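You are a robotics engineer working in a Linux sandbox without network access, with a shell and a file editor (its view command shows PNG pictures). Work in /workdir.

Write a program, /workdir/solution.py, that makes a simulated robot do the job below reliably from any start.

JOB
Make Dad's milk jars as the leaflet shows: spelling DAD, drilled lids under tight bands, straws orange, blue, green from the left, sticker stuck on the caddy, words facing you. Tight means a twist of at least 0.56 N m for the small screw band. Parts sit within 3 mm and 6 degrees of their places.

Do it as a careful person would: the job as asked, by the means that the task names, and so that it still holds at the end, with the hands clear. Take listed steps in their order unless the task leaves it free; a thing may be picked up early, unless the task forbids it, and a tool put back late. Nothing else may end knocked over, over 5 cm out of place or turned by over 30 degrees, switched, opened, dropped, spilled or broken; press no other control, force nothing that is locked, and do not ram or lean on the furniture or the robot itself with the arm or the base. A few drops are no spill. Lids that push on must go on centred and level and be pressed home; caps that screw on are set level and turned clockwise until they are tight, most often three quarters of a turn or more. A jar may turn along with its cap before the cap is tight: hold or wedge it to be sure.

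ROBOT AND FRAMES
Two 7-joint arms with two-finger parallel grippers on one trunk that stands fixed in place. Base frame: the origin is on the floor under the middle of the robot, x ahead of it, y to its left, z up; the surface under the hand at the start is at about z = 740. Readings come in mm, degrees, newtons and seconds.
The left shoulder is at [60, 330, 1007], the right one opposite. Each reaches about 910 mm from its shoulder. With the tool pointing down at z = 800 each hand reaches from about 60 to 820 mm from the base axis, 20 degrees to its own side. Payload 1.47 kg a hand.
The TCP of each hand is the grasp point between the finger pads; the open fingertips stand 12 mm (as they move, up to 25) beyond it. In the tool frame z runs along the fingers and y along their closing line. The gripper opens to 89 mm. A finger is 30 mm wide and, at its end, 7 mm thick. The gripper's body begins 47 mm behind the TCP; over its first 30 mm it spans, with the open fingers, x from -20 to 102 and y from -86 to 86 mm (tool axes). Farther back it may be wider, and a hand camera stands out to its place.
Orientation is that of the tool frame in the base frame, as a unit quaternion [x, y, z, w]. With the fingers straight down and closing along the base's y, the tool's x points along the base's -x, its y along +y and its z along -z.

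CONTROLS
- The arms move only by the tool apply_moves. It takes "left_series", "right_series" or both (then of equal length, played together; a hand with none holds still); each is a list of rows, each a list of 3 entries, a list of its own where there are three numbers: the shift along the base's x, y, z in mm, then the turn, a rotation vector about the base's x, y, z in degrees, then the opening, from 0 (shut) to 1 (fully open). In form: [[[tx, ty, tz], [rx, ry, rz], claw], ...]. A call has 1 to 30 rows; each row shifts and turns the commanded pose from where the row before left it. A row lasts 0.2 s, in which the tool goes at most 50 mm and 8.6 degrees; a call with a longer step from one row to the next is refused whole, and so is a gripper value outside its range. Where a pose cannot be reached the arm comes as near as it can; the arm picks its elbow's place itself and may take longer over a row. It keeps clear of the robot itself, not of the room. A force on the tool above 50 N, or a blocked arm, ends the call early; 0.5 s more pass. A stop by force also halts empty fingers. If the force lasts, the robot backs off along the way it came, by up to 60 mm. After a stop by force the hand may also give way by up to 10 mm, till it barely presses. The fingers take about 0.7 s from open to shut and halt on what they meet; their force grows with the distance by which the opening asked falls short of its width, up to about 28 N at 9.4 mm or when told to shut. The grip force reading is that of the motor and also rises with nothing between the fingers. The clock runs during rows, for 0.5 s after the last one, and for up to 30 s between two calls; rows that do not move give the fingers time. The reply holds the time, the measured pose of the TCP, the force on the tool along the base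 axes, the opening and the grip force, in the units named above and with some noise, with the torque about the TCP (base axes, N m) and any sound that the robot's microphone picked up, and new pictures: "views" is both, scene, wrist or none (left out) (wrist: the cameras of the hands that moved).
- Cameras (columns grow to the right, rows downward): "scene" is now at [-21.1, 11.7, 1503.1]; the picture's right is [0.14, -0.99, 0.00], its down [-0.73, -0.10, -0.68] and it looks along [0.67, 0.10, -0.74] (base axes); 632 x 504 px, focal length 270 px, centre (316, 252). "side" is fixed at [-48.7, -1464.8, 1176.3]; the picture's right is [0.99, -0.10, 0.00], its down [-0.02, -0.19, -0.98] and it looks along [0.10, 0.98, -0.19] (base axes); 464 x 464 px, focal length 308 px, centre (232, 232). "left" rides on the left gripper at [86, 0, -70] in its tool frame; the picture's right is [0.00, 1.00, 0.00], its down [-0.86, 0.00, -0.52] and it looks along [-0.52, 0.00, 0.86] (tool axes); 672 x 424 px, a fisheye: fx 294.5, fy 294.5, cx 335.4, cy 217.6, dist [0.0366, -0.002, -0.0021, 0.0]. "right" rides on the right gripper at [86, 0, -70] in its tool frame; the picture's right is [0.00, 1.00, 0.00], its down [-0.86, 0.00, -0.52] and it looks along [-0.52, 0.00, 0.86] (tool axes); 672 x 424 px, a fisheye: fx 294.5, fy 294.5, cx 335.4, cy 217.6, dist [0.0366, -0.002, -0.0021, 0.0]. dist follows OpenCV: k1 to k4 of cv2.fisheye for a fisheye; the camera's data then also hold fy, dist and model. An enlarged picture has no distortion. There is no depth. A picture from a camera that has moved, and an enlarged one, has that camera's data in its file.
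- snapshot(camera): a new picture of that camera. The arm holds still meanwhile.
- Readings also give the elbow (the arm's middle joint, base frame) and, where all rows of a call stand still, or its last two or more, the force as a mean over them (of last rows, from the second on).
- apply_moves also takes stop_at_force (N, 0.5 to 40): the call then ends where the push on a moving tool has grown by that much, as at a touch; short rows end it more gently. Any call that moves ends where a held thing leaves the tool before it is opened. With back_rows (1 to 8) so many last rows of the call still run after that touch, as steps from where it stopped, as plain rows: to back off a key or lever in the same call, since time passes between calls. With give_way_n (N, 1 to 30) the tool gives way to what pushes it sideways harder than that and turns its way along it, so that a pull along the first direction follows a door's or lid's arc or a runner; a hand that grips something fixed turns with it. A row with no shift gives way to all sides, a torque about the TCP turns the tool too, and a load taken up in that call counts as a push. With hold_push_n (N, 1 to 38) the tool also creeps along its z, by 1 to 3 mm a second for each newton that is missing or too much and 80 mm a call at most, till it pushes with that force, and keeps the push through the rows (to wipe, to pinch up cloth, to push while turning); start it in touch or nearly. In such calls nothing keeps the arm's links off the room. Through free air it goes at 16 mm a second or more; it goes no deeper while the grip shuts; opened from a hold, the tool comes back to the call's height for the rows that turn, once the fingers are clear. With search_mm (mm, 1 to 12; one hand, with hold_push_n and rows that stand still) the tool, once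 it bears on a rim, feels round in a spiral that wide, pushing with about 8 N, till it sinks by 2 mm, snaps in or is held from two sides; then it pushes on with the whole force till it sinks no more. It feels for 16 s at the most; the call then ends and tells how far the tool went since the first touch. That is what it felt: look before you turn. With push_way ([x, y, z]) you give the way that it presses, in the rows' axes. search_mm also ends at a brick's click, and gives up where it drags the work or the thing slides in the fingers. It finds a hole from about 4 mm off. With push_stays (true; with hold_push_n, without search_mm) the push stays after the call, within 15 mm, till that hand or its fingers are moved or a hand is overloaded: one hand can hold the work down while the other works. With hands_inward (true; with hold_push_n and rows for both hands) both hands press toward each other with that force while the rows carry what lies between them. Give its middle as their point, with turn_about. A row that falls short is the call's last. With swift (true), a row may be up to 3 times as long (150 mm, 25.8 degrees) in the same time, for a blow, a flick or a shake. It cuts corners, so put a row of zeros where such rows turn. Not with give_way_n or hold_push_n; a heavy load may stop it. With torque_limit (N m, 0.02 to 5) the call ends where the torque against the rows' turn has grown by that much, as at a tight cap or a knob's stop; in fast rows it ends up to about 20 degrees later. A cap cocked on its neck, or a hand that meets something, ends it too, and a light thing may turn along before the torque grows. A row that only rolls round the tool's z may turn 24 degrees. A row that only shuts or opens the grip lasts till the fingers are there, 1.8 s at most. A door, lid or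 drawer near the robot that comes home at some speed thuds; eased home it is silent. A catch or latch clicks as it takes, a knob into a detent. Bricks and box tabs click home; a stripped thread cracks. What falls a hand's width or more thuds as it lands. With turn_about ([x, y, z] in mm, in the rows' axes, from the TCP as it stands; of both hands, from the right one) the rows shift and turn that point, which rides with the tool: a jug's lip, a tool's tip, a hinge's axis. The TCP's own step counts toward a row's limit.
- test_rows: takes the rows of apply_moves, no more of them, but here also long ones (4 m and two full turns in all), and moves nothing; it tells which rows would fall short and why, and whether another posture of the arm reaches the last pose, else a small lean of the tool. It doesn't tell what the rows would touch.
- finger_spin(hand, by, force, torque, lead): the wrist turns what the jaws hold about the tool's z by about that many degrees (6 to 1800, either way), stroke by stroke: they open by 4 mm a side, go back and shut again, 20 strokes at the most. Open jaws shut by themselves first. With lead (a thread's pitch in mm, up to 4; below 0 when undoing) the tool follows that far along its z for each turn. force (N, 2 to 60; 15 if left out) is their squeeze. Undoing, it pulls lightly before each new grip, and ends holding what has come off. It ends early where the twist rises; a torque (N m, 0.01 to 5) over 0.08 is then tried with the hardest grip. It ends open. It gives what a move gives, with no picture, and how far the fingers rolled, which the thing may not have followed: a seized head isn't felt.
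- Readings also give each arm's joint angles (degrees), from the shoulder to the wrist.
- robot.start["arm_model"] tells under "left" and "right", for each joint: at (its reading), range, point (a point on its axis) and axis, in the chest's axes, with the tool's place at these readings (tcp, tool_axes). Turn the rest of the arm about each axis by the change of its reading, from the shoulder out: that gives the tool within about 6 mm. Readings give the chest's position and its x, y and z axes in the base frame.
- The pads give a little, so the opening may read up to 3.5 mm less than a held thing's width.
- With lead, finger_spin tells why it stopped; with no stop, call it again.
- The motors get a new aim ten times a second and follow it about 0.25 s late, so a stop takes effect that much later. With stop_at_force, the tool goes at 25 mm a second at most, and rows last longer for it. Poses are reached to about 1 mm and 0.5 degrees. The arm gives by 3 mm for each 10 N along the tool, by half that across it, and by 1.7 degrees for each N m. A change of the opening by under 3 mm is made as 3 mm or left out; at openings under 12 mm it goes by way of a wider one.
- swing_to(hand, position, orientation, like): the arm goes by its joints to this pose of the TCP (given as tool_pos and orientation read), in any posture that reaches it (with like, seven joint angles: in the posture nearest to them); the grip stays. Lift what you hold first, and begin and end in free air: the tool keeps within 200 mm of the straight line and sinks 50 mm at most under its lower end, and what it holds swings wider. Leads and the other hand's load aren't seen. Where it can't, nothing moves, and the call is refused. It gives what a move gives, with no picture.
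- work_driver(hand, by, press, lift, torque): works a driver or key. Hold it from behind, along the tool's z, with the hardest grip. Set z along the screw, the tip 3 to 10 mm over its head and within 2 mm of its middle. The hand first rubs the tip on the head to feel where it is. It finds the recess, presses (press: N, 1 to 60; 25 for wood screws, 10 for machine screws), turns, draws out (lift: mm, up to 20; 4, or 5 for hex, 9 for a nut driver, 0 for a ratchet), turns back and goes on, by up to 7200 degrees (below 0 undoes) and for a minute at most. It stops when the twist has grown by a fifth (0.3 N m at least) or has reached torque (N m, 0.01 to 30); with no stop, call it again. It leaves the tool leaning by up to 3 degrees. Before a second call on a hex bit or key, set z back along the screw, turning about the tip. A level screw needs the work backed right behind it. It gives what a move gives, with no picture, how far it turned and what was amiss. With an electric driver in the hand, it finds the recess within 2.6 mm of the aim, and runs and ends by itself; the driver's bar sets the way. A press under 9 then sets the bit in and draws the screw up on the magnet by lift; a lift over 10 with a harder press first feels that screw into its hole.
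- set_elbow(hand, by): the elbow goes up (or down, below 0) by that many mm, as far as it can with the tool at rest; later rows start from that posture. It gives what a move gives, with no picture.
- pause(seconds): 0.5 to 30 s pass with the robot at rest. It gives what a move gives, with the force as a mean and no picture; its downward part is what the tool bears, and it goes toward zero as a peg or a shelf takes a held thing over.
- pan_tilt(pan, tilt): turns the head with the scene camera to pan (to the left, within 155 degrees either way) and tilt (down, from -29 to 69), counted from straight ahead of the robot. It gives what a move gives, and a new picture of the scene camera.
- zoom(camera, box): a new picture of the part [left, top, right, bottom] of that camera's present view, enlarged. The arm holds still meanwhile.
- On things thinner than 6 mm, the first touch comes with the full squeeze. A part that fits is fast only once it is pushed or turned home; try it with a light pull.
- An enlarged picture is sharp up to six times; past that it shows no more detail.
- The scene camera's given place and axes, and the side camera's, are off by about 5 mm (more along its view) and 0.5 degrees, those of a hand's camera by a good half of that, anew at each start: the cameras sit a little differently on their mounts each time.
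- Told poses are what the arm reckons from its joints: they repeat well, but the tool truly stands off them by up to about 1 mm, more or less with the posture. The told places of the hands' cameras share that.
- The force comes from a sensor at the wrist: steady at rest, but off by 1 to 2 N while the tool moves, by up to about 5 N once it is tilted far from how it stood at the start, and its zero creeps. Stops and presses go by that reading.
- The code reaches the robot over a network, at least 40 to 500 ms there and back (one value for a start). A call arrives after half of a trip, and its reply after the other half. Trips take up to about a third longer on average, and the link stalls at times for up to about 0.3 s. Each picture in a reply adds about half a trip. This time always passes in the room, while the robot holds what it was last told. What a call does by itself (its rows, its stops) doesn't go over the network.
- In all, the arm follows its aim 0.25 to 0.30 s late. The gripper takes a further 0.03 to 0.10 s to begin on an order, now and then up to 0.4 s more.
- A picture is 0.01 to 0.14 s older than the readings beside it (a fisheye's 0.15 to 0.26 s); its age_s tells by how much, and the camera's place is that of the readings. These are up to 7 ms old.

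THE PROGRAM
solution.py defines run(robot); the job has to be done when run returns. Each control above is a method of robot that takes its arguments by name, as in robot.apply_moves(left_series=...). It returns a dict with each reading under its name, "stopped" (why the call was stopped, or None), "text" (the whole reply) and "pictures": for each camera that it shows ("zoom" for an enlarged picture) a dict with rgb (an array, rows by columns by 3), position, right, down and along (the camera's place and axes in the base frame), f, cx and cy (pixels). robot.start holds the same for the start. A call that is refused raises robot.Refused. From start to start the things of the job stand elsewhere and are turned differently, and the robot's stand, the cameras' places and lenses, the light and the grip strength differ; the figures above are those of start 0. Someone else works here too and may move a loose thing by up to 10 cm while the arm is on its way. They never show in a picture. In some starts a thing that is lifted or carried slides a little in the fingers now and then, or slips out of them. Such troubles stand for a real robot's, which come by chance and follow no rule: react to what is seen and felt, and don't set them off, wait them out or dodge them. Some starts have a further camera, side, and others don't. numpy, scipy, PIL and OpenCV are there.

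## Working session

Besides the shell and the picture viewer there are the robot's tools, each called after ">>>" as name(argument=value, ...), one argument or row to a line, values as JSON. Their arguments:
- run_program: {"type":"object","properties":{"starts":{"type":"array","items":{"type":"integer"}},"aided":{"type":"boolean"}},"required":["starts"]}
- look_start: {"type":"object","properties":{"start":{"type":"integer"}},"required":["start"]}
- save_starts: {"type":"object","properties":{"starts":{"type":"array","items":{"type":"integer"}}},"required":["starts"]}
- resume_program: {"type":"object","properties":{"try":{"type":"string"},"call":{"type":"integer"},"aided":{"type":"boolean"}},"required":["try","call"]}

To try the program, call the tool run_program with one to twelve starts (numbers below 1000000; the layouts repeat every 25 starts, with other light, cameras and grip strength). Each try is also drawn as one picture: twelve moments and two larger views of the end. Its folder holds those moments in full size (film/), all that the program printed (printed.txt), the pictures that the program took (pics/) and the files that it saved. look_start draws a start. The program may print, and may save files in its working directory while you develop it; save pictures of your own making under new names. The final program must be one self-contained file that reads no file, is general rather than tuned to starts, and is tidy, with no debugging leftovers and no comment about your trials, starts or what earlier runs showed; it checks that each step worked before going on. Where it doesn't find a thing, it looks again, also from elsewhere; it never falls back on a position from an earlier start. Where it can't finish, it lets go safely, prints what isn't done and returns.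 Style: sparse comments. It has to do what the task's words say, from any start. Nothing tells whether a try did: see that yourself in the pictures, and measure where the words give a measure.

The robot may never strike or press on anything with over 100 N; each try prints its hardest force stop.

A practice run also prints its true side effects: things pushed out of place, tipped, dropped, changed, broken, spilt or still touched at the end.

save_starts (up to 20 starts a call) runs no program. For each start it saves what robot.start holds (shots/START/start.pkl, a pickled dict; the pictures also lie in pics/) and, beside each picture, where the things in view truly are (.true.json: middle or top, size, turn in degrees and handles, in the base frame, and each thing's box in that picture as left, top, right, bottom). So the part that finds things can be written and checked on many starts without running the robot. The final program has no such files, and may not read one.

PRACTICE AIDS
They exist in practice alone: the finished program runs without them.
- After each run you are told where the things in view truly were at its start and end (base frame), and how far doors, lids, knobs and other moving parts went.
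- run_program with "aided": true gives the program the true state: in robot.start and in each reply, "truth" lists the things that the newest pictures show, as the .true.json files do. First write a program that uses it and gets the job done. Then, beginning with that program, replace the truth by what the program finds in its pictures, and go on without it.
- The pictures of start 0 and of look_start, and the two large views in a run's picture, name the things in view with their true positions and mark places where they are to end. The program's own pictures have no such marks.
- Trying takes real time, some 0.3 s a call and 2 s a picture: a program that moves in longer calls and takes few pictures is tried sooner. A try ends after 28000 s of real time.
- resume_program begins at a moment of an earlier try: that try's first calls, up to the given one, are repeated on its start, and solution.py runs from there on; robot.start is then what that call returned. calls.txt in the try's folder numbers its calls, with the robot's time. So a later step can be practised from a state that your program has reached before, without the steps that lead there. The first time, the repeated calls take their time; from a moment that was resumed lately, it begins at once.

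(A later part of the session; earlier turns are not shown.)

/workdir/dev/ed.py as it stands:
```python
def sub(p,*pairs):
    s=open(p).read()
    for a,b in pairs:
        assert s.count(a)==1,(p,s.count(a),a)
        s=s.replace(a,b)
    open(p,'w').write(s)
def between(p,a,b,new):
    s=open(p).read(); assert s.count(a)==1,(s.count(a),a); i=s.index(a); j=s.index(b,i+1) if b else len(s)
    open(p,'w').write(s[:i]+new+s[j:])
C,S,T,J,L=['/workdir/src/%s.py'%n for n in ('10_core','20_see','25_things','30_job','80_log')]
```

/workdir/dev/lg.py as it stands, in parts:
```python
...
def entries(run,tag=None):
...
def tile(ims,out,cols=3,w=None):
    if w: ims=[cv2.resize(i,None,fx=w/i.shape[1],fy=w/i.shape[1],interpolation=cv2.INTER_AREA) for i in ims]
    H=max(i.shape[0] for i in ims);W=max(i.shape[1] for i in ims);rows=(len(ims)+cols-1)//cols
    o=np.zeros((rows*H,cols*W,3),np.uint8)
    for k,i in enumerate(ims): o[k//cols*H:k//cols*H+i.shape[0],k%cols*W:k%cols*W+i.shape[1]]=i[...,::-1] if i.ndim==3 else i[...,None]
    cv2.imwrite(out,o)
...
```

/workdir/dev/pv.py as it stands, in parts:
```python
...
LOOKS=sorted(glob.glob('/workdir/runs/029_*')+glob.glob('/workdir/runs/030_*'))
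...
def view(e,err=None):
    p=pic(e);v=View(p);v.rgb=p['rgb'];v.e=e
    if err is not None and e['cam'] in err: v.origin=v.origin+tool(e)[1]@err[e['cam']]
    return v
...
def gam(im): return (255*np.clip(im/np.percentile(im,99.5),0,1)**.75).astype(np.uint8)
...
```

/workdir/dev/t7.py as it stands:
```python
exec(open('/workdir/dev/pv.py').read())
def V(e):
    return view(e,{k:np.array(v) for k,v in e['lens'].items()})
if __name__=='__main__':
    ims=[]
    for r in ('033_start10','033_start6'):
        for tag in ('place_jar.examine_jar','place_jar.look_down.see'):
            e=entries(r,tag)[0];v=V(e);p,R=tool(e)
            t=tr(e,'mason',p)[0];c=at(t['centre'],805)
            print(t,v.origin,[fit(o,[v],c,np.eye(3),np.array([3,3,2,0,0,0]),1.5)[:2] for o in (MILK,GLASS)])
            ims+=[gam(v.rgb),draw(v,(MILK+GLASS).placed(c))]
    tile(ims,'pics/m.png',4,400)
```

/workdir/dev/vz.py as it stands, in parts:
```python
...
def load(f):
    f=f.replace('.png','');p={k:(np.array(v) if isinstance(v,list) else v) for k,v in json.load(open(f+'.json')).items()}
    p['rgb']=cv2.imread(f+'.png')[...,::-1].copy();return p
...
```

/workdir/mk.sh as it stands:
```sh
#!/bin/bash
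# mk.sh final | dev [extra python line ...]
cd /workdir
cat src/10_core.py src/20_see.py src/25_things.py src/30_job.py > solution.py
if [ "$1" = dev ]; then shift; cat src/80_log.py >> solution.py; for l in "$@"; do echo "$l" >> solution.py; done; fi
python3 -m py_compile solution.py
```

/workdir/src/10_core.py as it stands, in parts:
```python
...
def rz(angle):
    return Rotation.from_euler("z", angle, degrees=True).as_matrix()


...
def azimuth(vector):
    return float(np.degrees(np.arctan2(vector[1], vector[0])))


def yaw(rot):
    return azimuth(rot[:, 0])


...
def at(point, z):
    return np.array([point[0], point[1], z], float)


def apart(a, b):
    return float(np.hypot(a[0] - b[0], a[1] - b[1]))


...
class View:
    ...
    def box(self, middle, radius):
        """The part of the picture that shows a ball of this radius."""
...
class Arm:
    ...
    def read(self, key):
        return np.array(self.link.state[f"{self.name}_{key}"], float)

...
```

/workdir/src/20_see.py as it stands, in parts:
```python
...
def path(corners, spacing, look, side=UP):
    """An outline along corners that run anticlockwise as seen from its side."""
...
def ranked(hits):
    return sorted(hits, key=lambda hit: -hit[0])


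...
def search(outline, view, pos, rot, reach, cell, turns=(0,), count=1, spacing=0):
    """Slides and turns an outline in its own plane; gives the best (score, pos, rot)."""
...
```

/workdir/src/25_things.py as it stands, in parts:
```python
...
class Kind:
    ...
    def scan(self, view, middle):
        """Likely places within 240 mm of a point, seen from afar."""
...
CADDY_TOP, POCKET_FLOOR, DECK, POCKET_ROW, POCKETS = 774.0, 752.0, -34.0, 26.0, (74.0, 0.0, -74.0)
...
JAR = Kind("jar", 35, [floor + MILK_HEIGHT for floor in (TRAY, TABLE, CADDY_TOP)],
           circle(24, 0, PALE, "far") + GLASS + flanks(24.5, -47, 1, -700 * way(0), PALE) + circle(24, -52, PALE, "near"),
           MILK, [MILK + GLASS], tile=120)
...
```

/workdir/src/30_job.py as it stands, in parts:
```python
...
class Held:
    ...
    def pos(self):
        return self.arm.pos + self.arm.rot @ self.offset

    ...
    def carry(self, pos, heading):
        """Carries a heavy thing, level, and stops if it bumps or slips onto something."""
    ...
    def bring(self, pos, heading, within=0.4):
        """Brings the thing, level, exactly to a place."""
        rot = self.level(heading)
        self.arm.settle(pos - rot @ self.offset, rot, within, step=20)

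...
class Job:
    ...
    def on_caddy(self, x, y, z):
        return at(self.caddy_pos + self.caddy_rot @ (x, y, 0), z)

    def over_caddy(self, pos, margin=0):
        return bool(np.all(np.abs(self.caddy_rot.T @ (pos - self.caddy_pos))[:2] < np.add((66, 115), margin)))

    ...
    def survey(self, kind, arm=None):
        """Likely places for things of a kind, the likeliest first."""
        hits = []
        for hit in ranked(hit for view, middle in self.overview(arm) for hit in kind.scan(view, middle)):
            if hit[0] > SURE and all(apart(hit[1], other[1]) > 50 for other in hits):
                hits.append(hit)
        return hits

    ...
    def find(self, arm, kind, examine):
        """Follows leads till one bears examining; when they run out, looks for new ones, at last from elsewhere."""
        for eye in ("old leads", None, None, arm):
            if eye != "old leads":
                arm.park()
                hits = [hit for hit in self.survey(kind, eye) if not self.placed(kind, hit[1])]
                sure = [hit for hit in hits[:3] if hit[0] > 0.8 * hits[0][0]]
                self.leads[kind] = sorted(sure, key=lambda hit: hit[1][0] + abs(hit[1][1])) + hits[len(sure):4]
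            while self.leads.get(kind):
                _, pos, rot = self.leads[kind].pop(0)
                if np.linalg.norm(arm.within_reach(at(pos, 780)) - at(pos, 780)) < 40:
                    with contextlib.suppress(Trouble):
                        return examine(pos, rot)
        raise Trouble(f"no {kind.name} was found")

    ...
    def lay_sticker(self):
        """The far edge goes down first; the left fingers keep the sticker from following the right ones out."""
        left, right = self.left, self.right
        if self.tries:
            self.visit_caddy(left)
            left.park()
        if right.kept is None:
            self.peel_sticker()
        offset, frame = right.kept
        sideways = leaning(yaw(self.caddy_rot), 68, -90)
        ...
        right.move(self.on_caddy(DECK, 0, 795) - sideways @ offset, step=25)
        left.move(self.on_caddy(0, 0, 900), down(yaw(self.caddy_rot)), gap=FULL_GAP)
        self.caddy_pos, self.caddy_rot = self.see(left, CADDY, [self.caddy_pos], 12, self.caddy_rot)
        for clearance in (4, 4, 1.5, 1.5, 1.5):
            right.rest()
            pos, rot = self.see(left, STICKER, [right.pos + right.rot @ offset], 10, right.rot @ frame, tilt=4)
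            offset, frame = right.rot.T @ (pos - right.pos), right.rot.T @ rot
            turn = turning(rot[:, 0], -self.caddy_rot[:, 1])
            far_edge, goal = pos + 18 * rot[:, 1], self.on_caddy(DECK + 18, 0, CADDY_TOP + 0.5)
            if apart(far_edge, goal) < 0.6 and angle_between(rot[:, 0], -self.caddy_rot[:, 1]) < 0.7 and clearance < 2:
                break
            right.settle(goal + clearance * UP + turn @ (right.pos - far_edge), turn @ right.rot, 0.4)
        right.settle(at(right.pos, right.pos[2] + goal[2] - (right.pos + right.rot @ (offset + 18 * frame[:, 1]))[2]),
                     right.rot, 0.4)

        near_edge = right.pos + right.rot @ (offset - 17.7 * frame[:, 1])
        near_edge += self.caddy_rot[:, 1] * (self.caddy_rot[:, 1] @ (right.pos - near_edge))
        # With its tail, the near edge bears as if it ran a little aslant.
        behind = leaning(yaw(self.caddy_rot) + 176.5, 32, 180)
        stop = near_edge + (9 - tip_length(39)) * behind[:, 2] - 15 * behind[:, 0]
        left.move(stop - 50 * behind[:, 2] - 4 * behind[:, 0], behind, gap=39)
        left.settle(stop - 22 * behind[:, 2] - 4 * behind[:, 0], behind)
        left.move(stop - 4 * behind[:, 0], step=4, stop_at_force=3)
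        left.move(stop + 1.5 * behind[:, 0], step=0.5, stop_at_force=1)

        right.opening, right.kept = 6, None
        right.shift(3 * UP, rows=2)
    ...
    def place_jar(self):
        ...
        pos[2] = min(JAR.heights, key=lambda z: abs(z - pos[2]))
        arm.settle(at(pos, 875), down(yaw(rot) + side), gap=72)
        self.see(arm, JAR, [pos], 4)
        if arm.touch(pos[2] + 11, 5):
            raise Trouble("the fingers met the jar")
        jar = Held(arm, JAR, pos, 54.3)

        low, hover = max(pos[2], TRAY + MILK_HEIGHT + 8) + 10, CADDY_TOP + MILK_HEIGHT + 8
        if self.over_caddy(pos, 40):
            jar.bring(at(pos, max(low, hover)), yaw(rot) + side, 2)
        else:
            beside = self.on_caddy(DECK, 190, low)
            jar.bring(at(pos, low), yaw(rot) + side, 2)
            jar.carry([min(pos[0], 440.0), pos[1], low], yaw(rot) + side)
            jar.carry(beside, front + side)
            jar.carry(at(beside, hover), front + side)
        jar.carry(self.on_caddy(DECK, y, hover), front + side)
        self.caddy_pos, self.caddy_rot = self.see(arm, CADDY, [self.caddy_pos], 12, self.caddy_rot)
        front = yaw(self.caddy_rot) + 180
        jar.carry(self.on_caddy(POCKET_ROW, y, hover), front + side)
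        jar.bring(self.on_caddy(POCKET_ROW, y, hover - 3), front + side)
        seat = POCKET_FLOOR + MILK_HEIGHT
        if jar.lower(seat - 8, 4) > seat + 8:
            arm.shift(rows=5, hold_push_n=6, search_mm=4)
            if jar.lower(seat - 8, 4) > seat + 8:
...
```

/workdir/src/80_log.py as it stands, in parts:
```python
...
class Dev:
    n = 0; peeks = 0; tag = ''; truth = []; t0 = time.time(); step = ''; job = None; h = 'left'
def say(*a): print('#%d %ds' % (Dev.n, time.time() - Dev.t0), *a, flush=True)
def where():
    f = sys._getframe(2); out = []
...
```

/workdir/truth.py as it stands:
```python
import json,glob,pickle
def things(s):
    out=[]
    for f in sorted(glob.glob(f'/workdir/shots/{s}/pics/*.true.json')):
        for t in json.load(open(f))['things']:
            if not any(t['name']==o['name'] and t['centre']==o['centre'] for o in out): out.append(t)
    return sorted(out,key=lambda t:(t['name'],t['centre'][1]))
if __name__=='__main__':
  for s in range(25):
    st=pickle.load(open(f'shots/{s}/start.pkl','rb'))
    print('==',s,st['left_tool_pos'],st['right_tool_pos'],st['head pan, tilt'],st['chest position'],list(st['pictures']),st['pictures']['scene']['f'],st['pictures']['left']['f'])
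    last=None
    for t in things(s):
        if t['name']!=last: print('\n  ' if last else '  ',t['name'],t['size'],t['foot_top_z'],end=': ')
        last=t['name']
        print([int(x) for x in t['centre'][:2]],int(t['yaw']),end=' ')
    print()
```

```bash
cd /workdir && grep -E "survey|examine_jar|TROUBLE" runs/039_start2/printed.txt | cut -c1-170; echo; sed -n '/jar 1/,/#206/p' runs/039_start19/printed.txt | cut -c1-190 | head -50; python3 - <<'EOF'
import sys;sys.path.insert(0,'/workdir')
from truth import things
for s in range(25):
    T=things(s); T=T if isinstance(T,list) else list(T.values())
    print(s,[(int(t['centre'][0]),int(t['centre'][1]),int(t['yaw']),t['foot_top_z'][0]) for t in T if 'mason' in t['name']],[t['centre'][:2] for t in T if 'jar tray' in t['name']])
EOF
```

```text
#20 34s survey caddy 0.79(530,26) 0.58(590,67) 0.58(557,-20) 0.54(468,-11) 0.50(817,405) 0.50(829,-79)
#43 78s survey sticker 0.72(552,-241) 0.47(830,-130) 0.47(830,-27) 0.45(703,311) 0.45(700,389) 0.44(818,169)
#126 381s survey jar 0.68(597,408) 0.53(599,235) 0.45(571,321)
#130 388s place_jar.examine_jar jar 0.66 [605.68 412.6  806.81] yaw 0.0 tilt 0.0 true [607.0, 412.0] yaw -85 tilt 0 z [746.0, 841.0]
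#130 389s place_jar.examine_jar read_label 0.80 D yaw -174.7

#143 426s ===== jar 1 time 237.5
#147 432s survey jar 0.75(596,201) 0.75(605,295) 0.73(612,109) 0.53(423,114) 0.45(370,115)
#151 439s place_jar.examine_jar jar 0.65 [609.1  122.5  806.15] yaw 0.0 tilt 0.0 true [610.0, 122.0] yaw -89 tilt 0 z [746.0, 841.0]
#151 440s place_jar.examine_jar read_label 0.68 A yaw -179.5
#155 451s place_jar.look_down.see jar 0.63 [608.97 121.48 806.21] yaw 0.0 tilt 0.0 true [610.0, 122.0] yaw -89 tilt 0 z [746.0, 841.0]
#164 460s place_jar.see jar 0.66 [608.76 121.1  805.89] yaw 0.0 tilt 0.0 true [610.0, 122.0] yaw -89 tilt 0 z [746.0, 841.0]
#165 464s    place_jar left [608.8, 121.3, 815.8] F [0.1, 0.3, -0.2] T [-0.03, 0.03, 0.01] gap 71.5 
#169 473s place_jar.__init__ jar 0.57 [608.14 121.23 805.62] yaw 0.0 tilt 0.0 true [609.0, 122.0] yaw -89 tilt 0 z [746.0, 841.0]
#172 488s    place_jar.carry left [518.4, 121.5, 833.8] F [0.0, 0.1, -2.6] T [-0.01, -0.02, 0.0] gap 54.4 stopped in row 8 (left hand): the force on the tool changed by as much
#174 493s place_jar.carry held jar [-0.18  1.03 10.9 ] slide [0. 0. 0.] tilt 0.2 pos [517.32 121.89 822.91] true [519.0, 122.0] yaw -90 tilt 0 z [764.0, 859.0]
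#175 497s    place_jar.carry left [512.8, 121.7, 833.7] F [0.2, 0.4, -2.4] T [-0.07, 0.03, 0.0] gap 54.4 stopped in row 2 (left hand): the force on the tool changed by as much
#177 502s place_jar.carry held jar [-0.18  1.03 10.9 ] slide [0. 0. 0.] tilt 0.2 pos [511.92 121.99 823.11] true [513.0, 122.0] yaw -90 tilt 0 z [764.0, 859.0]
#178 508s    place_jar.carry left [508.2, 121.0, 834.2] F [-0.2, 0.1, -2.5] T [-0.01, -0.04, 0.01] gap 54.4 stopped in row 2 (left hand): the force on the tool changed by as much
#180 516s place_jar.carry held jar [-0.18  1.03 10.9 ] slide [0. 0. 0.] tilt 0.2 pos [507.49 121.49 822.4 ] true [509.0, 122.0] yaw -90 tilt 0 z [763.0, 859.0]
#181 521s    place_jar.carry left [501.9, 121.8, 834.4] F [0.2, 0.1, -2.5] T [-0.01, 0.02, 0.0] gap 54.4 stopped in row 2 (left hand): the force on the tool changed by as much
#183 526s place_jar.carry held jar [-0.18  1.03 10.9 ] slide [0. 0. 0.] tilt 0.2 pos [501.14 122.07 823.1 ] true [502.0, 122.0] yaw -90 tilt 0 z [764.0, 859.0]
#183 526s TROUBLE place_jar.carry the jar catches on something
jar 1: the jar catches on something
#186 534s    let_go.set_down left [501.8, 121.4, 824.9] F [0.1, 0.3, -2.6] T [-0.04, 0.02, 0.01] gap 54.4 stopped in row 7 (left hand): the force on the tool changed by as much
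#193 547s survey caddy 0.79(415,-20) 0.66(465,-14) 0.55(406,53) 0.52(880,271) 0.52(421,-94) 0.51(538,-406)
#198 555s place_jar.visit_caddy.measure_caddy.see caddy 0.86 [415.47  -7.42 773.37] yaw 6.1 tilt 0.0 true [417.0, -8.0] yaw -84 tilt 0 z [740.0, 774.0]
#202 561s survey jar 0.75(595,202) 0.74(605,295) 0.55(496,111) 0.52(397,114)
#206 568s place_jar.examine_jar jar 0.68 [593.01 215.18 805.99] yaw 0.0 tilt 0.0 true [594.0, 215.0] yaw -89 tilt 0 z [746.0, 841.0]
0 [(607, 229, -89, 746.0), (590, 322, -89, 746.0), (551, 434, 120, 746.0)] [[650.0, 323.0]]
1 [(598, 204, -91, 746.0), (584, 297, -91, 746.0), (550, 382, 22, 746.0)] [[644.0, 296.0]]
2 [(607, 234, -87, 746.0), (587, 326, -87, 746.0), (607, 412, -85, 746.0)] []
3 [(609, 228, -88, 746.0), (591, 321, -88, 746.0), (599, 414, -88, 746.0)] [[652.0, 323.0]]
4 [(612, 224, -90, 746.0), (597, 317, -90, 746.0), (563, 406, -134, 746.0)] []
5 [(600, 194, -92, 746.0), (588, 287, -92, 746.0), (587, 395, 86, 746.0)] [[648.0, 286.0]]
6 [(610, 127, -90, 746.0), (595, 220, -90, 746.0), (577, 322, 111, 746.0)] [[655.0, 220.0]]
7 [(602, 216, -92, 746.0), (591, 309, -92, 746.0), (547, 407, 123, 746.0)] [[651.0, 307.0]]
8 [(605, 219, -86, 746.0), (584, 311, -86, 746.0), (588, 405, -86, 746.0)] []
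9 [(603, 236, -92, 746.0), (591, 330, -92, 746.0), (592, 445, 9, 746.0)] []
10 [(604, 268, -91, 746.0), (592, 362, -91, 746.0), (584, 454, 79, 746.0)] [[652.0, 360.0]]
11 [(610, 227, -90, 746.0), (595, 320, -90, 746.0), (572, 497, -1, 740.0)] [[655.0, 320.0]]
12 [(610, 127, -90, 746.0), (595, 220, -90, 746.0), (569, 292, 3, 746.0)] [[655.0, 220.0]]
13 [(588, 208, -95, 746.0), (581, 302, -95, 746.0), (556, 415, 5, 746.0)] []
14 [(590, 228, -95, 746.0), (583, 322, -95, 746.0), (550, 432, -40, 746.0)] [[642.0, 317.0]]
15 [(606, 220, -89, 746.0), (589, 312, -89, 746.0), (556, 396, 145, 746.0)] [[649.0, 313.0]]
16 [(610, 227, -90, 746.0), (595, 320, -90, 746.0), (548, 404, 137, 746.0)] [[655.0, 320.0]]
17 [(607, 227, -84, 746.0), (583, 318, -84, 746.0), (545, 418, 103, 746.0)] []
18 [(604, 216, -89, 746.0), (588, 309, -89, 746.0), (597, 402, -89, 746.0)] [[648.0, 310.0]]
19 [(610, 122, -89, 746.0), (594, 215, -89, 746.0), (603, 308, -89, 746.0)] [[655.0, 215.0]]
20 [(594, 256, -92, 746.0), (581, 349, -92, 746.0), (594, 442, -92, 746.0)] [[641.0, 348.0]]
21 [(599, 221, -89, 746.0), (582, 314, -89, 746.0), (589, 407, -89, 746.0)] []
22 [(610, 227, -90, 746.0), (595, 320, -90, 746.0), (586, 432, -124, 746.0)] [[655.0, 320.0]]
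23 [(610, 227, -90, 746.0), (595, 320, -90, 746.0), (605, 413, -90, 746.0)] []
24 [(601, 234, -91, 746.0), (588, 327, -91, 746.0), (548, 441, -62, 746.0)] []
```

```bash
cd /workdir && for r in 2 7 13 19; do grep -E "lay_sticker" runs/039_start$r/printed.txt | grep -v peel | cut -c1-170; echo; done
```

```text
#75 280s lay_sticker.see caddy 0.83 [428.77  -5.62 773.69] yaw -0.1 tilt 0.0 true [428.0, -7.0] yaw -90 tilt 0 z [740.0, 774.0]
#77 284s lay_sticker.see sticker 0.72 [392.66  -5.68 793.83] yaw -90.7 tilt 20.4 true [391.0, -7.0] yaw -90 tilt 22 z [787.0, 802.0]
#80 289s lay_sticker.see sticker 0.73 [395.51  -5.59 784.65] yaw -90.0 tilt 22.1 true [394.0, -7.0] yaw -89 tilt 22 z [778.0, 794.0]
#85 297s lay_sticker.see sticker 0.73 [396.47  -5.6  785.61] yaw -90.0 tilt 22.3 true [395.0, -7.0] yaw -89 tilt 22 z [779.0, 795.0]
#91 312s    lay_sticker left [371.9, -1.2, 811.5] F [0.1, -0.4, 0.4] T [0.05, -0.03, -0.04] gap 38.8 
#92 317s    lay_sticker left [374.1, -0.8, 809.4] F [-0.5, -0.2, 0.4] T [0.03, -0.02, -0.03] gap 38.8 stopped in row 12 (left hand): the force on the tool changed by as m

#75 276s lay_sticker.see caddy 0.84 [428.93  -4.9  774.47] yaw -0.4 tilt 0.0 true [428.0, -5.0] yaw -90 tilt 0 z [740.0, 774.0]
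#77 279s lay_sticker.see sticker 0.71 [395.13  -6.33 794.15] yaw -90.6 tilt 20.2 true [394.0, -7.0] yaw -90 tilt 22 z [786.0, 801.0]
#80 284s lay_sticker.see sticker 0.74 [396.17  -4.76 784.05] yaw -90.7 tilt 22.2 true [395.0, -6.0] yaw -90 tilt 22 z [776.0, 792.0]
#83 288s lay_sticker.see sticker 0.74 [396.19  -4.61 784.96] yaw -90.3 tilt 22.5 true [395.0, -6.0] yaw -89 tilt 22 z [777.0, 793.0]
#91 308s    lay_sticker left [372.5, 1.0, 810.3] F [0.7, -0.4, 0.1] T [0.03, 0.07, 0.01] gap 39.0 
#92 313s    lay_sticker left [374.4, 1.1, 809.3] F [0.2, -0.7, 0.3] T [0.07, 0.08, -0.02] gap 39.0 stopped in row 11 (left hand): the force on the tool changed by as muc

#75 248s lay_sticker.see caddy 0.83 [427.59  -5.02 773.98] yaw -0.2 tilt 0.0 true [428.0, -6.0] yaw -90 tilt 0 z [740.0, 774.0]
#77 251s lay_sticker.see sticker 0.71 [391.13  -5.54 792.71] yaw -90.9 tilt 20.1 true [390.0, -7.0] yaw -90 tilt 22 z [786.0, 801.0]
#86 262s lay_sticker.see sticker 0.73 [395.17  -5.14 784.27] yaw -90.4 tilt 22.1 true [395.0, -6.0] yaw -90 tilt 22 z [777.0, 793.0]
#95 275s lay_sticker.see sticker 0.73 [395.09  -4.63 785.34] yaw -90.4 tilt 22.4 true [395.0, -6.0] yaw -90 tilt 22 z [778.0, 794.0]
#103 289s    lay_sticker left [369.8, 0.1, 811.0] F [0.1, 0.7, -0.3] T [-0.08, 0.04, 0.06] gap 38.8 
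#104 294s    lay_sticker left [374.0, 0.1, 808.7] F [-0.8, 0.7, 0.0] T [-0.1, -0.03, 0.06] gap 38.8 stopped in row 14 (left hand): the force on the tool changed by as muc

#77 291s lay_sticker.see caddy 0.83 [426.68  -6.69 774.11] yaw 0.2 tilt 0.0 true [428.0, -7.0] yaw -90 tilt 0 z [740.0, 774.0]
#79 294s lay_sticker.see sticker 0.72 [390.8   -6.93 793.53] yaw -91.3 tilt 20.5 true [391.0, -7.0] yaw -91 tilt 22 z [786.0, 801.0]
#88 312s lay_sticker.see sticker 0.74 [393.69  -6.32 783.8 ] yaw -89.5 tilt 22.5 true [395.0, -7.0] yaw -89 tilt 22 z [776.0, 792.0]
#97 327s lay_sticker.see sticker 0.74 [393.59  -7.22 784.73] yaw -90.0 tilt 22.8 true [395.0, -7.0] yaw -89 tilt 22 z [777.0, 793.0]
#104 338s lay_sticker.see sticker 0.74 [393.78  -6.73 783.72] yaw -89.5 tilt 22.8 true [395.0, -7.0] yaw -89 tilt 22 z [776.0, 792.0]
#112 356s    lay_sticker left [369.9, -2.6, 811.4] F [-0.1, 0.3, -0.1] T [-0.06, -0.02, 0.0] gap 38.7 
#113 362s    lay_sticker left [373.1, -2.2, 808.3] F [-0.6, 0.5, -0.1] T [-0.08, -0.02, 0.02] gap 38.7 stopped in row 17 (left hand): the force on the tool changed by as 
```

View /workdir/runs/039_start13/film.png

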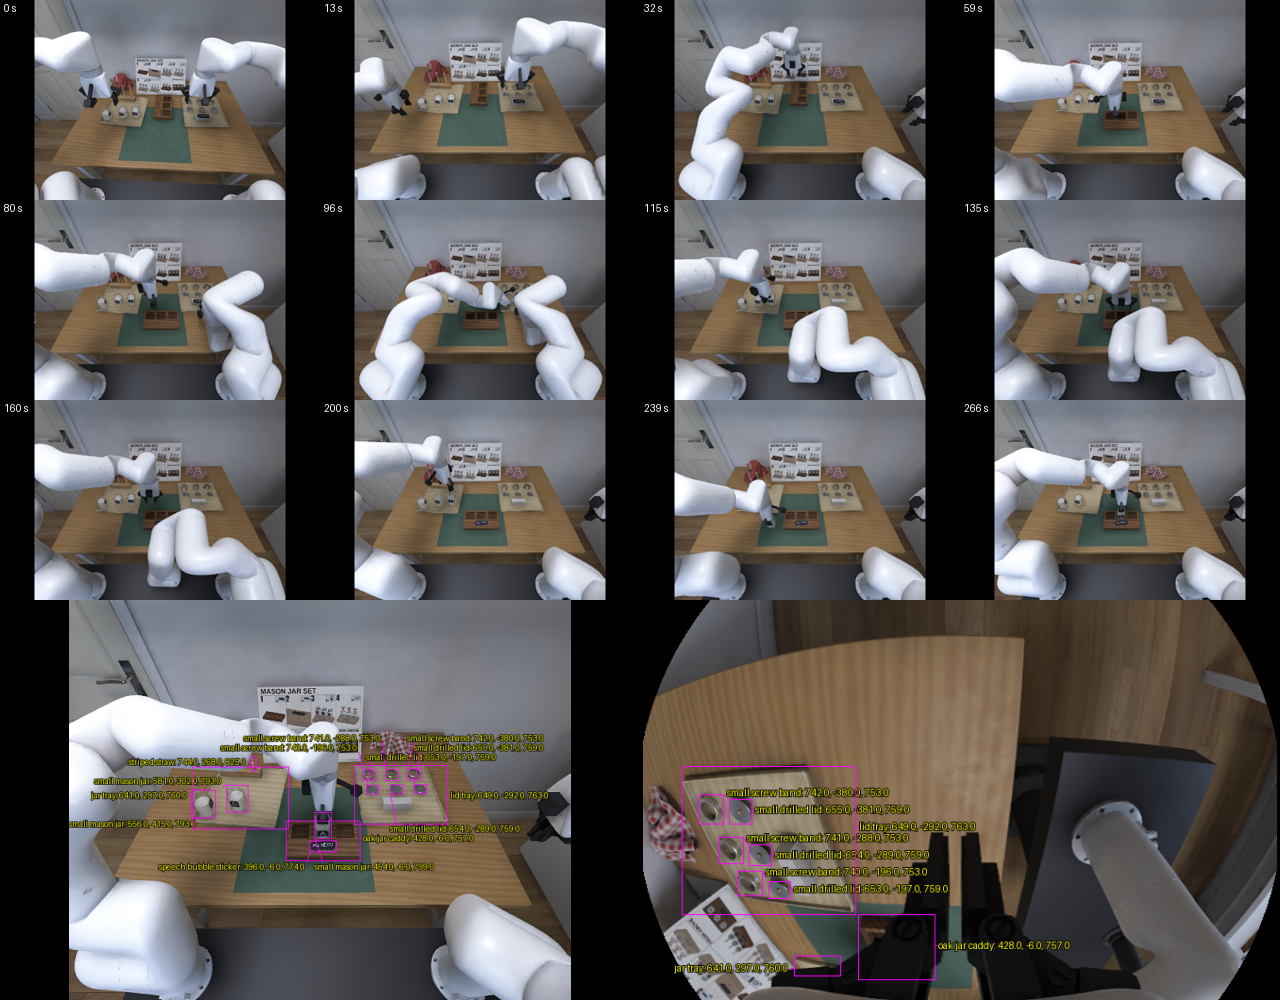

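```bash
cd /workdir && ls runs/039_start13/film start0/pics shots/0 shots/0/pics; cat shots/0/pics/000_scene.true.json | head -c 1500; ls pics | head -80
```

```text
runs/039_start13/film:
00_0s.png
01_13s.png
02_32s.png
03_59s.png
04_80s.png
05_96s.png
06_115s.png
07_135s.png
08_160s.png
09_200s.png
10_239s.png
11_266s.png

shots/0:
pics
start.pkl

shots/0/pics:
000_left.json
000_left.png
000_left.true.json
000_right.json
000_right.png
000_right.true.json
000_scene.json
000_scene.png
000_scene.true.json
000_side.json
000_side.png
000_side.true.json

start0/pics:
000_left.json
000_left.png
000_right.json
000_right.png
000_scene.json
000_scene.png
000_side.json
000_side.png
{"time_s": 0.0, "things": [{"name": "oak jar caddy", "centre": [604.0, 34.0, 757.0], "size": [230.0, 132.0, 34.0], "yaw": -88.0, "tilt": 0, "foot_top_z": [740.0, 774.0], "box": [301, 246, 369, 285]}, {"name": "small mason jar", "centre": [590.0, 322.0, 793.0], "size": [54.0, 54.0, 95.0], "yaw": -89.0, "tilt": 0, "foot_top_z": [746.0, 841.0], "box": [246, 238, 266, 265]}, {"name": "small drilled lid", "centre": [659.0, -177.0, 759.0], "size": [47.0, 47.0, 3.0], "yaw": -90.0, "tilt": 0, "foot_top_z": [758.0, 761.0], "box": [389, 254, 402, 264]}, {"name": "striped straw", "centre": [756.0, 306.0, 825.0], "size": [7.0, 7.0, 150.0], "yaw": -89.0, "tilt": 0, "foot_top_z": [750.0, 900.0], "box": [267, 199, 273, 225]}, {"name": "small mason jar", "centre": [607.0, 229.0, 793.0], "size": [54.0, 54.0, 95.0], "yaw": -89.0, "tilt": 0, "foot_top_z": [746.0, 841.0], "box": [273, 237, 291, 265]}, {"name": "small drilled lid", "centre": [658.0, -269.0, 759.0], "size": [47.0, 47.0, 3.0], "yaw": -90.0, "tilt": 0, "foot_top_z": [758.0, 761.0], "box": [415, 257, 429, 267]}, {"name": "striped straw", "centre": [753.0, 426.0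, 825.0], "size": [7.0, 7.0, 150.0], "yaw": -89.0, "tilt": 0, "foot_top_z": [750.0, 900.0]}, {"name": "small mason jar", "centre": [551.0, 434.0, 793.0], "size": [54.0, 54.0, 95.0], "yaw": 120.0, "tilt": 0, "foot_top_z": [746.0, 841.0], "box": [211, 244, 233, 271]}, {"name": "small drilled lid", "centre": [658.0, -361.0, 759.0], "size": [47.0, 47.0, 3.0], "yaw": -90.0, "tilt": a.png
b.png
leaf.png
m.png
m0.png
m1.png
m2.png
truth.txt
```

View /workdir/pics/leaf.png

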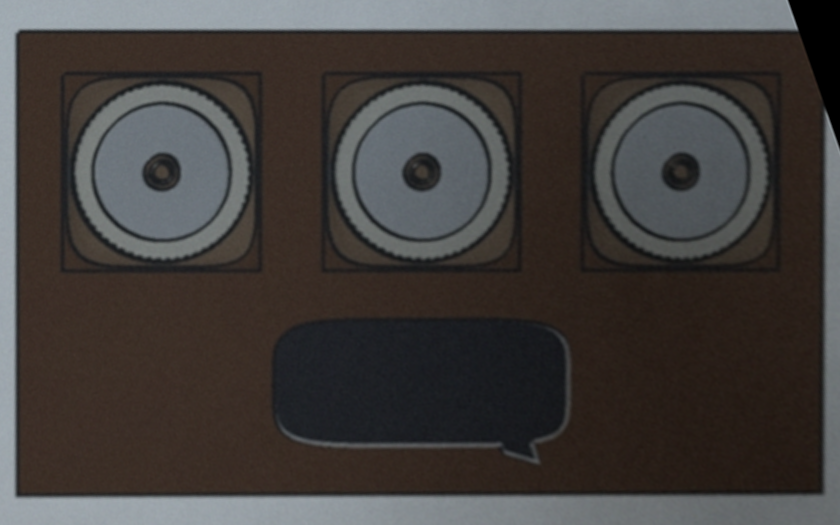

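```bash
cd /workdir && python3 - <<'EOF'
import json
for t in json.load(open('shots/0/pics/000_scene.true.json'))['things']:
    if 'sticker' in t['name']: print(t)
EOF
ls runs | head -20; ls runs/001_start0/pics runs/002_start0/pics 2>/dev/null | head -60
```

```text
{'name': 'speech bubble sticker', 'centre': [568.0, -252.0, 786.0], 'size': [84.0, 38.0, 0.0], 'yaw': -90.0, 'tilt': 0, 'foot_top_z': [786.0, 787.0], 'box': [409, 272, 435, 284]}
003_start0
004_start3
005_start0
006_start0
007_start0
008_start0
009_start0
010_start0
011_start0
012_start0
013_start0
014_start0
015_start0
016_start0
017_start0
018_start0
019_start0
020_start1
021_start10
021_start6
```

```bash
cd /workdir && grep -h "survey jar" runs/03[1-9]*/printed.txt | cut -c1-150; cat > dev/u3.py <<'EOF'
exec(open('/workdir/dev/t7.py').read().split("if __name__")[0])
for r in ['039_start2','039_start7']:
    E=entries(r,'place_jar.survey.<genexpr>.overview')
    print([e['n'] for e in E])
    tile([gam(pic(e)['rgb']) for r in ('039_start2','039_start7') for e in entries(r,'place_jar.survey.<genexpr>.overview')[:1]],'pics/m.png',2,700)
for r in LOOKS:
    hits=[];E=[e for e in entries(r,'survey')]
    if not E: continue
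    T={tuple(t['centre'][:2]) for e in E for t in e['truth'] if 'mason' in t['name']}
    for e,y in zip(E[:3],(330,0,-330)): hits+=JAR.scan(view(e),np.array([590.,y,780]))
    out=[]
    for h in ranked(hits):
        if h[0]>0.35 and all(apart(h[1],o[1])>50 for o in out): out.append(h)
    print(r[-8:],len(T),' '.join('%s%.2f(%d,%d)'%('*' if any(apart(h[1],t)<30 for t in T) else '',h[0],*h[1][:2]) for h in out[:7]))
EOF
python3 dev/u3.py
```

```text
#123 301s survey jar 0.67(609,266) 0.54(597,361) 0.42(625,478)
#109 293s survey jar 0.58(610,139) 0.46(612,352) 0.46(598,236) 0.43(568,328)
#126 282s survey jar 0.67(609,266) 0.53(598,359)
#126 11s survey jar 0.67(610,267) 0.55(598,359) 0.43(625,478)
#126 10s survey jar 0.67(610,267) 0.55(597,361) 0.43(625,478)
#227 299s survey jar 0.71(465,-88) 0.54(548,447) 0.52(463,-15)
#138 353s survey jar 0.68(586,206) 0.64(577,300) 0.57(552,415)
#147 432s survey jar 0.75(596,201) 0.75(605,295) 0.73(612,109) 0.53(423,114) 0.45(370,115)
#202 561s survey jar 0.75(595,202) 0.74(605,295) 0.55(496,111) 0.52(397,114)
#126 381s survey jar 0.68(597,408) 0.53(599,235) 0.45(571,321)
#126 377s survey jar 0.63(596,221) 0.52(546,414)
[124, 125, 126]
[124, 125, 126]
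start104 3 *0.64(613,239) *0.54(570,420) *0.44(572,320) 0.44(634,350) 0.39(799,367) 0.37(826,-151) 0.36(571,-11)
start112 3 *0.68(601,229) *0.65(615,134) *0.60(574,301) 0.38(840,-371) 0.38(803,260) 0.37(670,-471) 0.37(664,-287)
start102 3 *0.69(607,415) *0.63(605,235) 0.45(621,345) *0.42(568,321) 0.37(809,422) 0.37(819,-168) 0.36(519,-86)
start105 3 *0.73(596,187) *0.70(582,280) *0.64(581,388) 0.48(568,-109) 0.36(819,-162) 0.35(787,371)
start107 3 *0.68(604,206) *0.65(592,301) *0.61(554,401) 0.36(829,190) 0.36(524,-110) 0.35(830,-183)
start111 3 *0.68(567,495) *0.65(606,230) 0.47(595,138) 0.42(628,340) *0.41(565,312) 0.40(793,359) 0.36(818,410)
start113 3 *0.73(580,209) *0.67(571,303) *0.59(546,418) 0.37(775,364) 0.36(825,-145) 0.35(651,-196) 0.35(820,220)
start114 3 *0.64(575,210) *0.64(539,407) *0.59(567,301) 0.36(583,123) 0.36(809,169) 0.35(791,430)
start115 3 *0.65(602,224) 0.47(583,418) 0.44(619,332) 0.40(498,-89) 0.38(781,352) 0.38(567,92) *0.38(573,311)
start118 3 *0.68(615,214) *0.67(610,401) *0.65(601,306) 0.37(802,340) 0.35(672,-190)
start119 3 *0.72(589,225) *0.71(604,132) 0.47(572,309) 0.44(635,336) 0.36(820,86) 0.36(822,-365) 0.35(815,304)
start120 3 *0.53(582,254) *0.48(562,340) *0.48(570,431) *0.41(615,459) 0.38(534,157) 0.36(535,-48) 0.35(660,-312)
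start122 3 *0.70(606,230) 0.46(625,339) 0.42(619,456) *0.41(565,312) 0.39(793,359) 0.36(822,193) *0.36(572,428)
start124 3 *0.69(544,440) *0.56(599,235) 0.47(616,342) 0.37(785,399) 0.37(566,-69) 0.37(824,-146) 0.36(816,221)
```

View /workdir/pics/m.png

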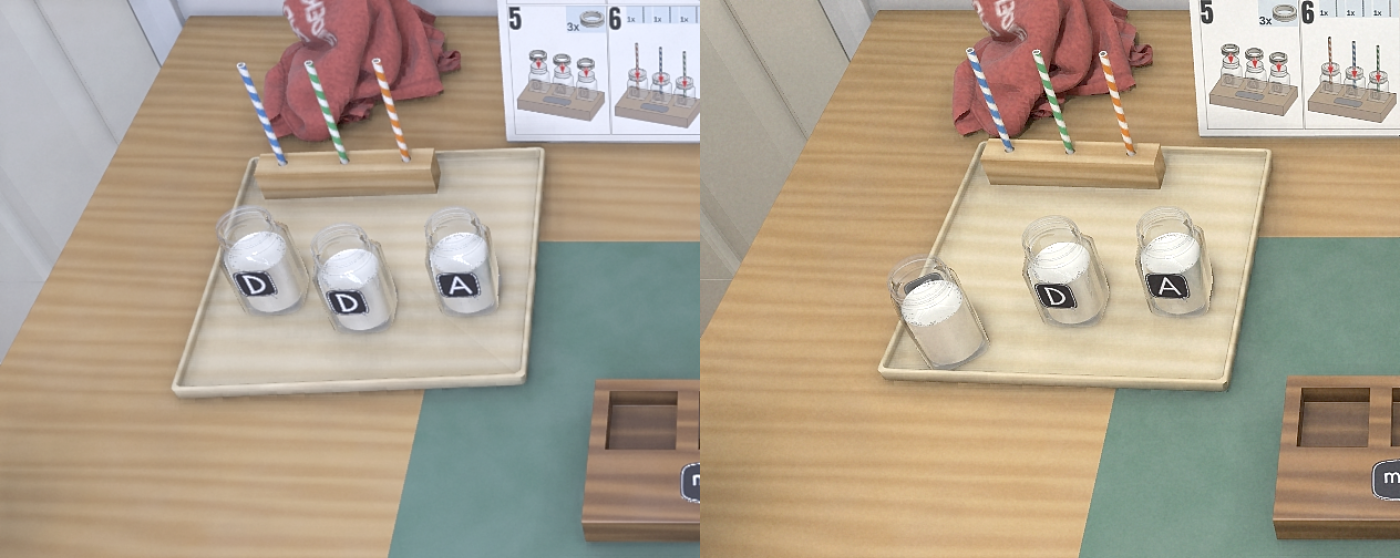

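```bash
cd /workdir && python3 - <<'EOF'
exec(open('/workdir/dev/ed.py').read())
between(T,'    def scan(self, view, middle):','def box(','''    def scan(self, view, middle):
        """Likely places within 240 mm of a point, seen from afar."""
        def around(centre, reach, count):
            return search(self.rough, view, centre, rz(azimuth(centre - view.origin)), reach,
                          max(1.5, self.cell), self.turns, count, 45)

        offsets = np.arange(-240, 240, self.tile) + self.tile / 2
        hits = [hit for x in offsets for y in offsets
                for hit in around(at(middle, self.heights[0]) + (x, y, 0), self.tile / 2, 5)]
        return hits if len(offsets) == 1 else [around(pos, 35, 1)[0] for _, pos, _ in ranked(hits)[:14]]


''')
EOF
sed -i '2,5d' dev/u3.py; time python3 dev/u3.py
```

```text
start104 3 *0.66(616,239) *0.57(602,333) *0.56(569,419) 0.38(804,370) 0.37(862,-296) 0.36(829,423) 0.35(830,-152)
start112 3 *0.65(619,134) *0.61(602,230) *0.50(572,302) 0.39(587,-337) 0.38(670,-473) 0.37(808,363) 0.36(838,150)
start102 3 *0.63(609,237) *0.58(607,415) *0.56(587,329) 0.36(811,423)
start105 3 *0.68(597,187) *0.66(583,280) *0.56(579,388) 0.40(566,-110) 0.36(792,354) 0.36(563,75) 0.35(848,401)
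start107 3 *0.62(605,208) *0.57(593,302) *0.57(554,401) 0.36(833,191) 0.35(667,-203) 0.35(864,-190)
start111 3 *0.67(567,495) *0.62(607,231) *0.56(594,326) 0.47(596,138) 0.38(793,359) 0.36(766,194) 0.35(849,-317)
start113 3 *0.67(580,209) *0.63(571,303) *0.58(545,417) 0.39(776,363)
start114 3 *0.69(537,405) *0.64(574,209) *0.59(565,301) 0.39(835,-334) 0.36(766,319)
start115 3 *0.57(604,225) *0.52(585,317) 0.46(585,420) 0.41(565,94) 0.38(783,352) 0.38(809,407) 0.38(496,-89)
start118 3 *0.60(617,215) *0.59(610,401) *0.54(600,308) 0.39(805,342) 0.35(830,393)
start119 3 *0.67(605,132) *0.65(589,227) *0.62(601,322) 0.43(842,-412) 0.38(647,-456) 0.37(569,-319) 0.36(796,362)
start120 3 *0.70(582,252) *0.66(568,344) *0.58(581,437) 0.39(556,-48) 0.38(853,-255) 0.37(534,157) 0.35(821,-89)
start122 3 *0.61(607,231) *0.57(592,324) *0.51(586,432) 0.40(795,358) 0.36(581,-239) 0.35(826,194)
start124 3 *0.69(542,439) *0.69(596,232) *0.64(584,327) 0.39(565,-71) 0.37(786,399) 0.36(828,-147) 0.35(857,-310)
real	0m24.037s
user	0m23.674s
sys	0m1.309s
```

```bash
cd /workdir && python3 - <<'EOF'
exec(open('/workdir/dev/ed.py').read())
sub(J,
('''                sure = [hit for hit in hits[:3] if hit[0] > 0.8 * hits[0][0]]
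                self.leads[kind] = sorted(sure, key=lambda hit: hit[1][0] + abs(hit[1][1])) + hits[len(sure):4]
''','''                sure = [hit for hit in hits[:3] if hit[0] > 0.73 * hits[0][0]]
                self.leads[kind] = sorted(sure, key=lambda hit: hit[1][0]) + hits[len(sure):4]
'''),
('''        """Follows leads till one bears examining; when they run out, looks for new ones, at last from elsewhere."""''',
'''        """Follows leads, the nearest first, till one bears examining; looks for new ones, at last from elsewhere."""'''),
("gap=72)","gap=69)"),
('''        if self.over_caddy(pos, 40):
            jar.bring(at(pos, max(low, hover)), yaw(rot) + side, 2)
        else:
            beside = self.on_caddy(DECK, 190, low)
            jar.bring(at(pos, low), yaw(rot) + side, 2)
            jar.carry([min(pos[0], 440.0), pos[1], low], yaw(rot) + side)
            jar.carry(beside, front + side)
            jar.carry(at(beside, hover), front + side)
''','''        beside = self.on_caddy(DECK, 190, 0)
        clear = np.array([min(pos[0], 440.0), max(pos[1], beside[1]), 0])
        if any(self.over_caddy(point, 36) for point in np.linspace(pos, clear, 20)):
            low = max(low, hover)
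        jar.bring(at(pos, low), yaw(rot) + side, 2)
        if not self.over_caddy(pos):
            jar.carry(at(clear, low), yaw(rot) + side)
            jar.carry(at(beside, low), front + side)
            jar.carry(at(beside, hover), front + side)
'''),
("self.on_caddy(DECK + 18, 0, CADDY_TOP + 0.5)","self.on_caddy(DECK + 16.3, 0, CADDY_TOP + 0.5)"),
("+ 176.5, 32, 180)","+ 175.5, 32, 180)"),
('''"""The far edge goes down first; the left fingers keep the sticker from following the right ones out."""''',
'''"""The far edge goes down first, a little short; the left fingers keep the sticker from following the right ones."""'''))
sub(L,("def say(*a): print('#%d %ds' % (Dev.n, time.time() - Dev.t0), *a, flush=True)",
"def say(*a):\n    with open('say.txt', 'a') as f: print('#%d %ds' % (Dev.n, time.time() - Dev.t0), *a, file=f)"))
EOF
./mk.sh dev "TRIES=3"
```

```text
(no output)
```

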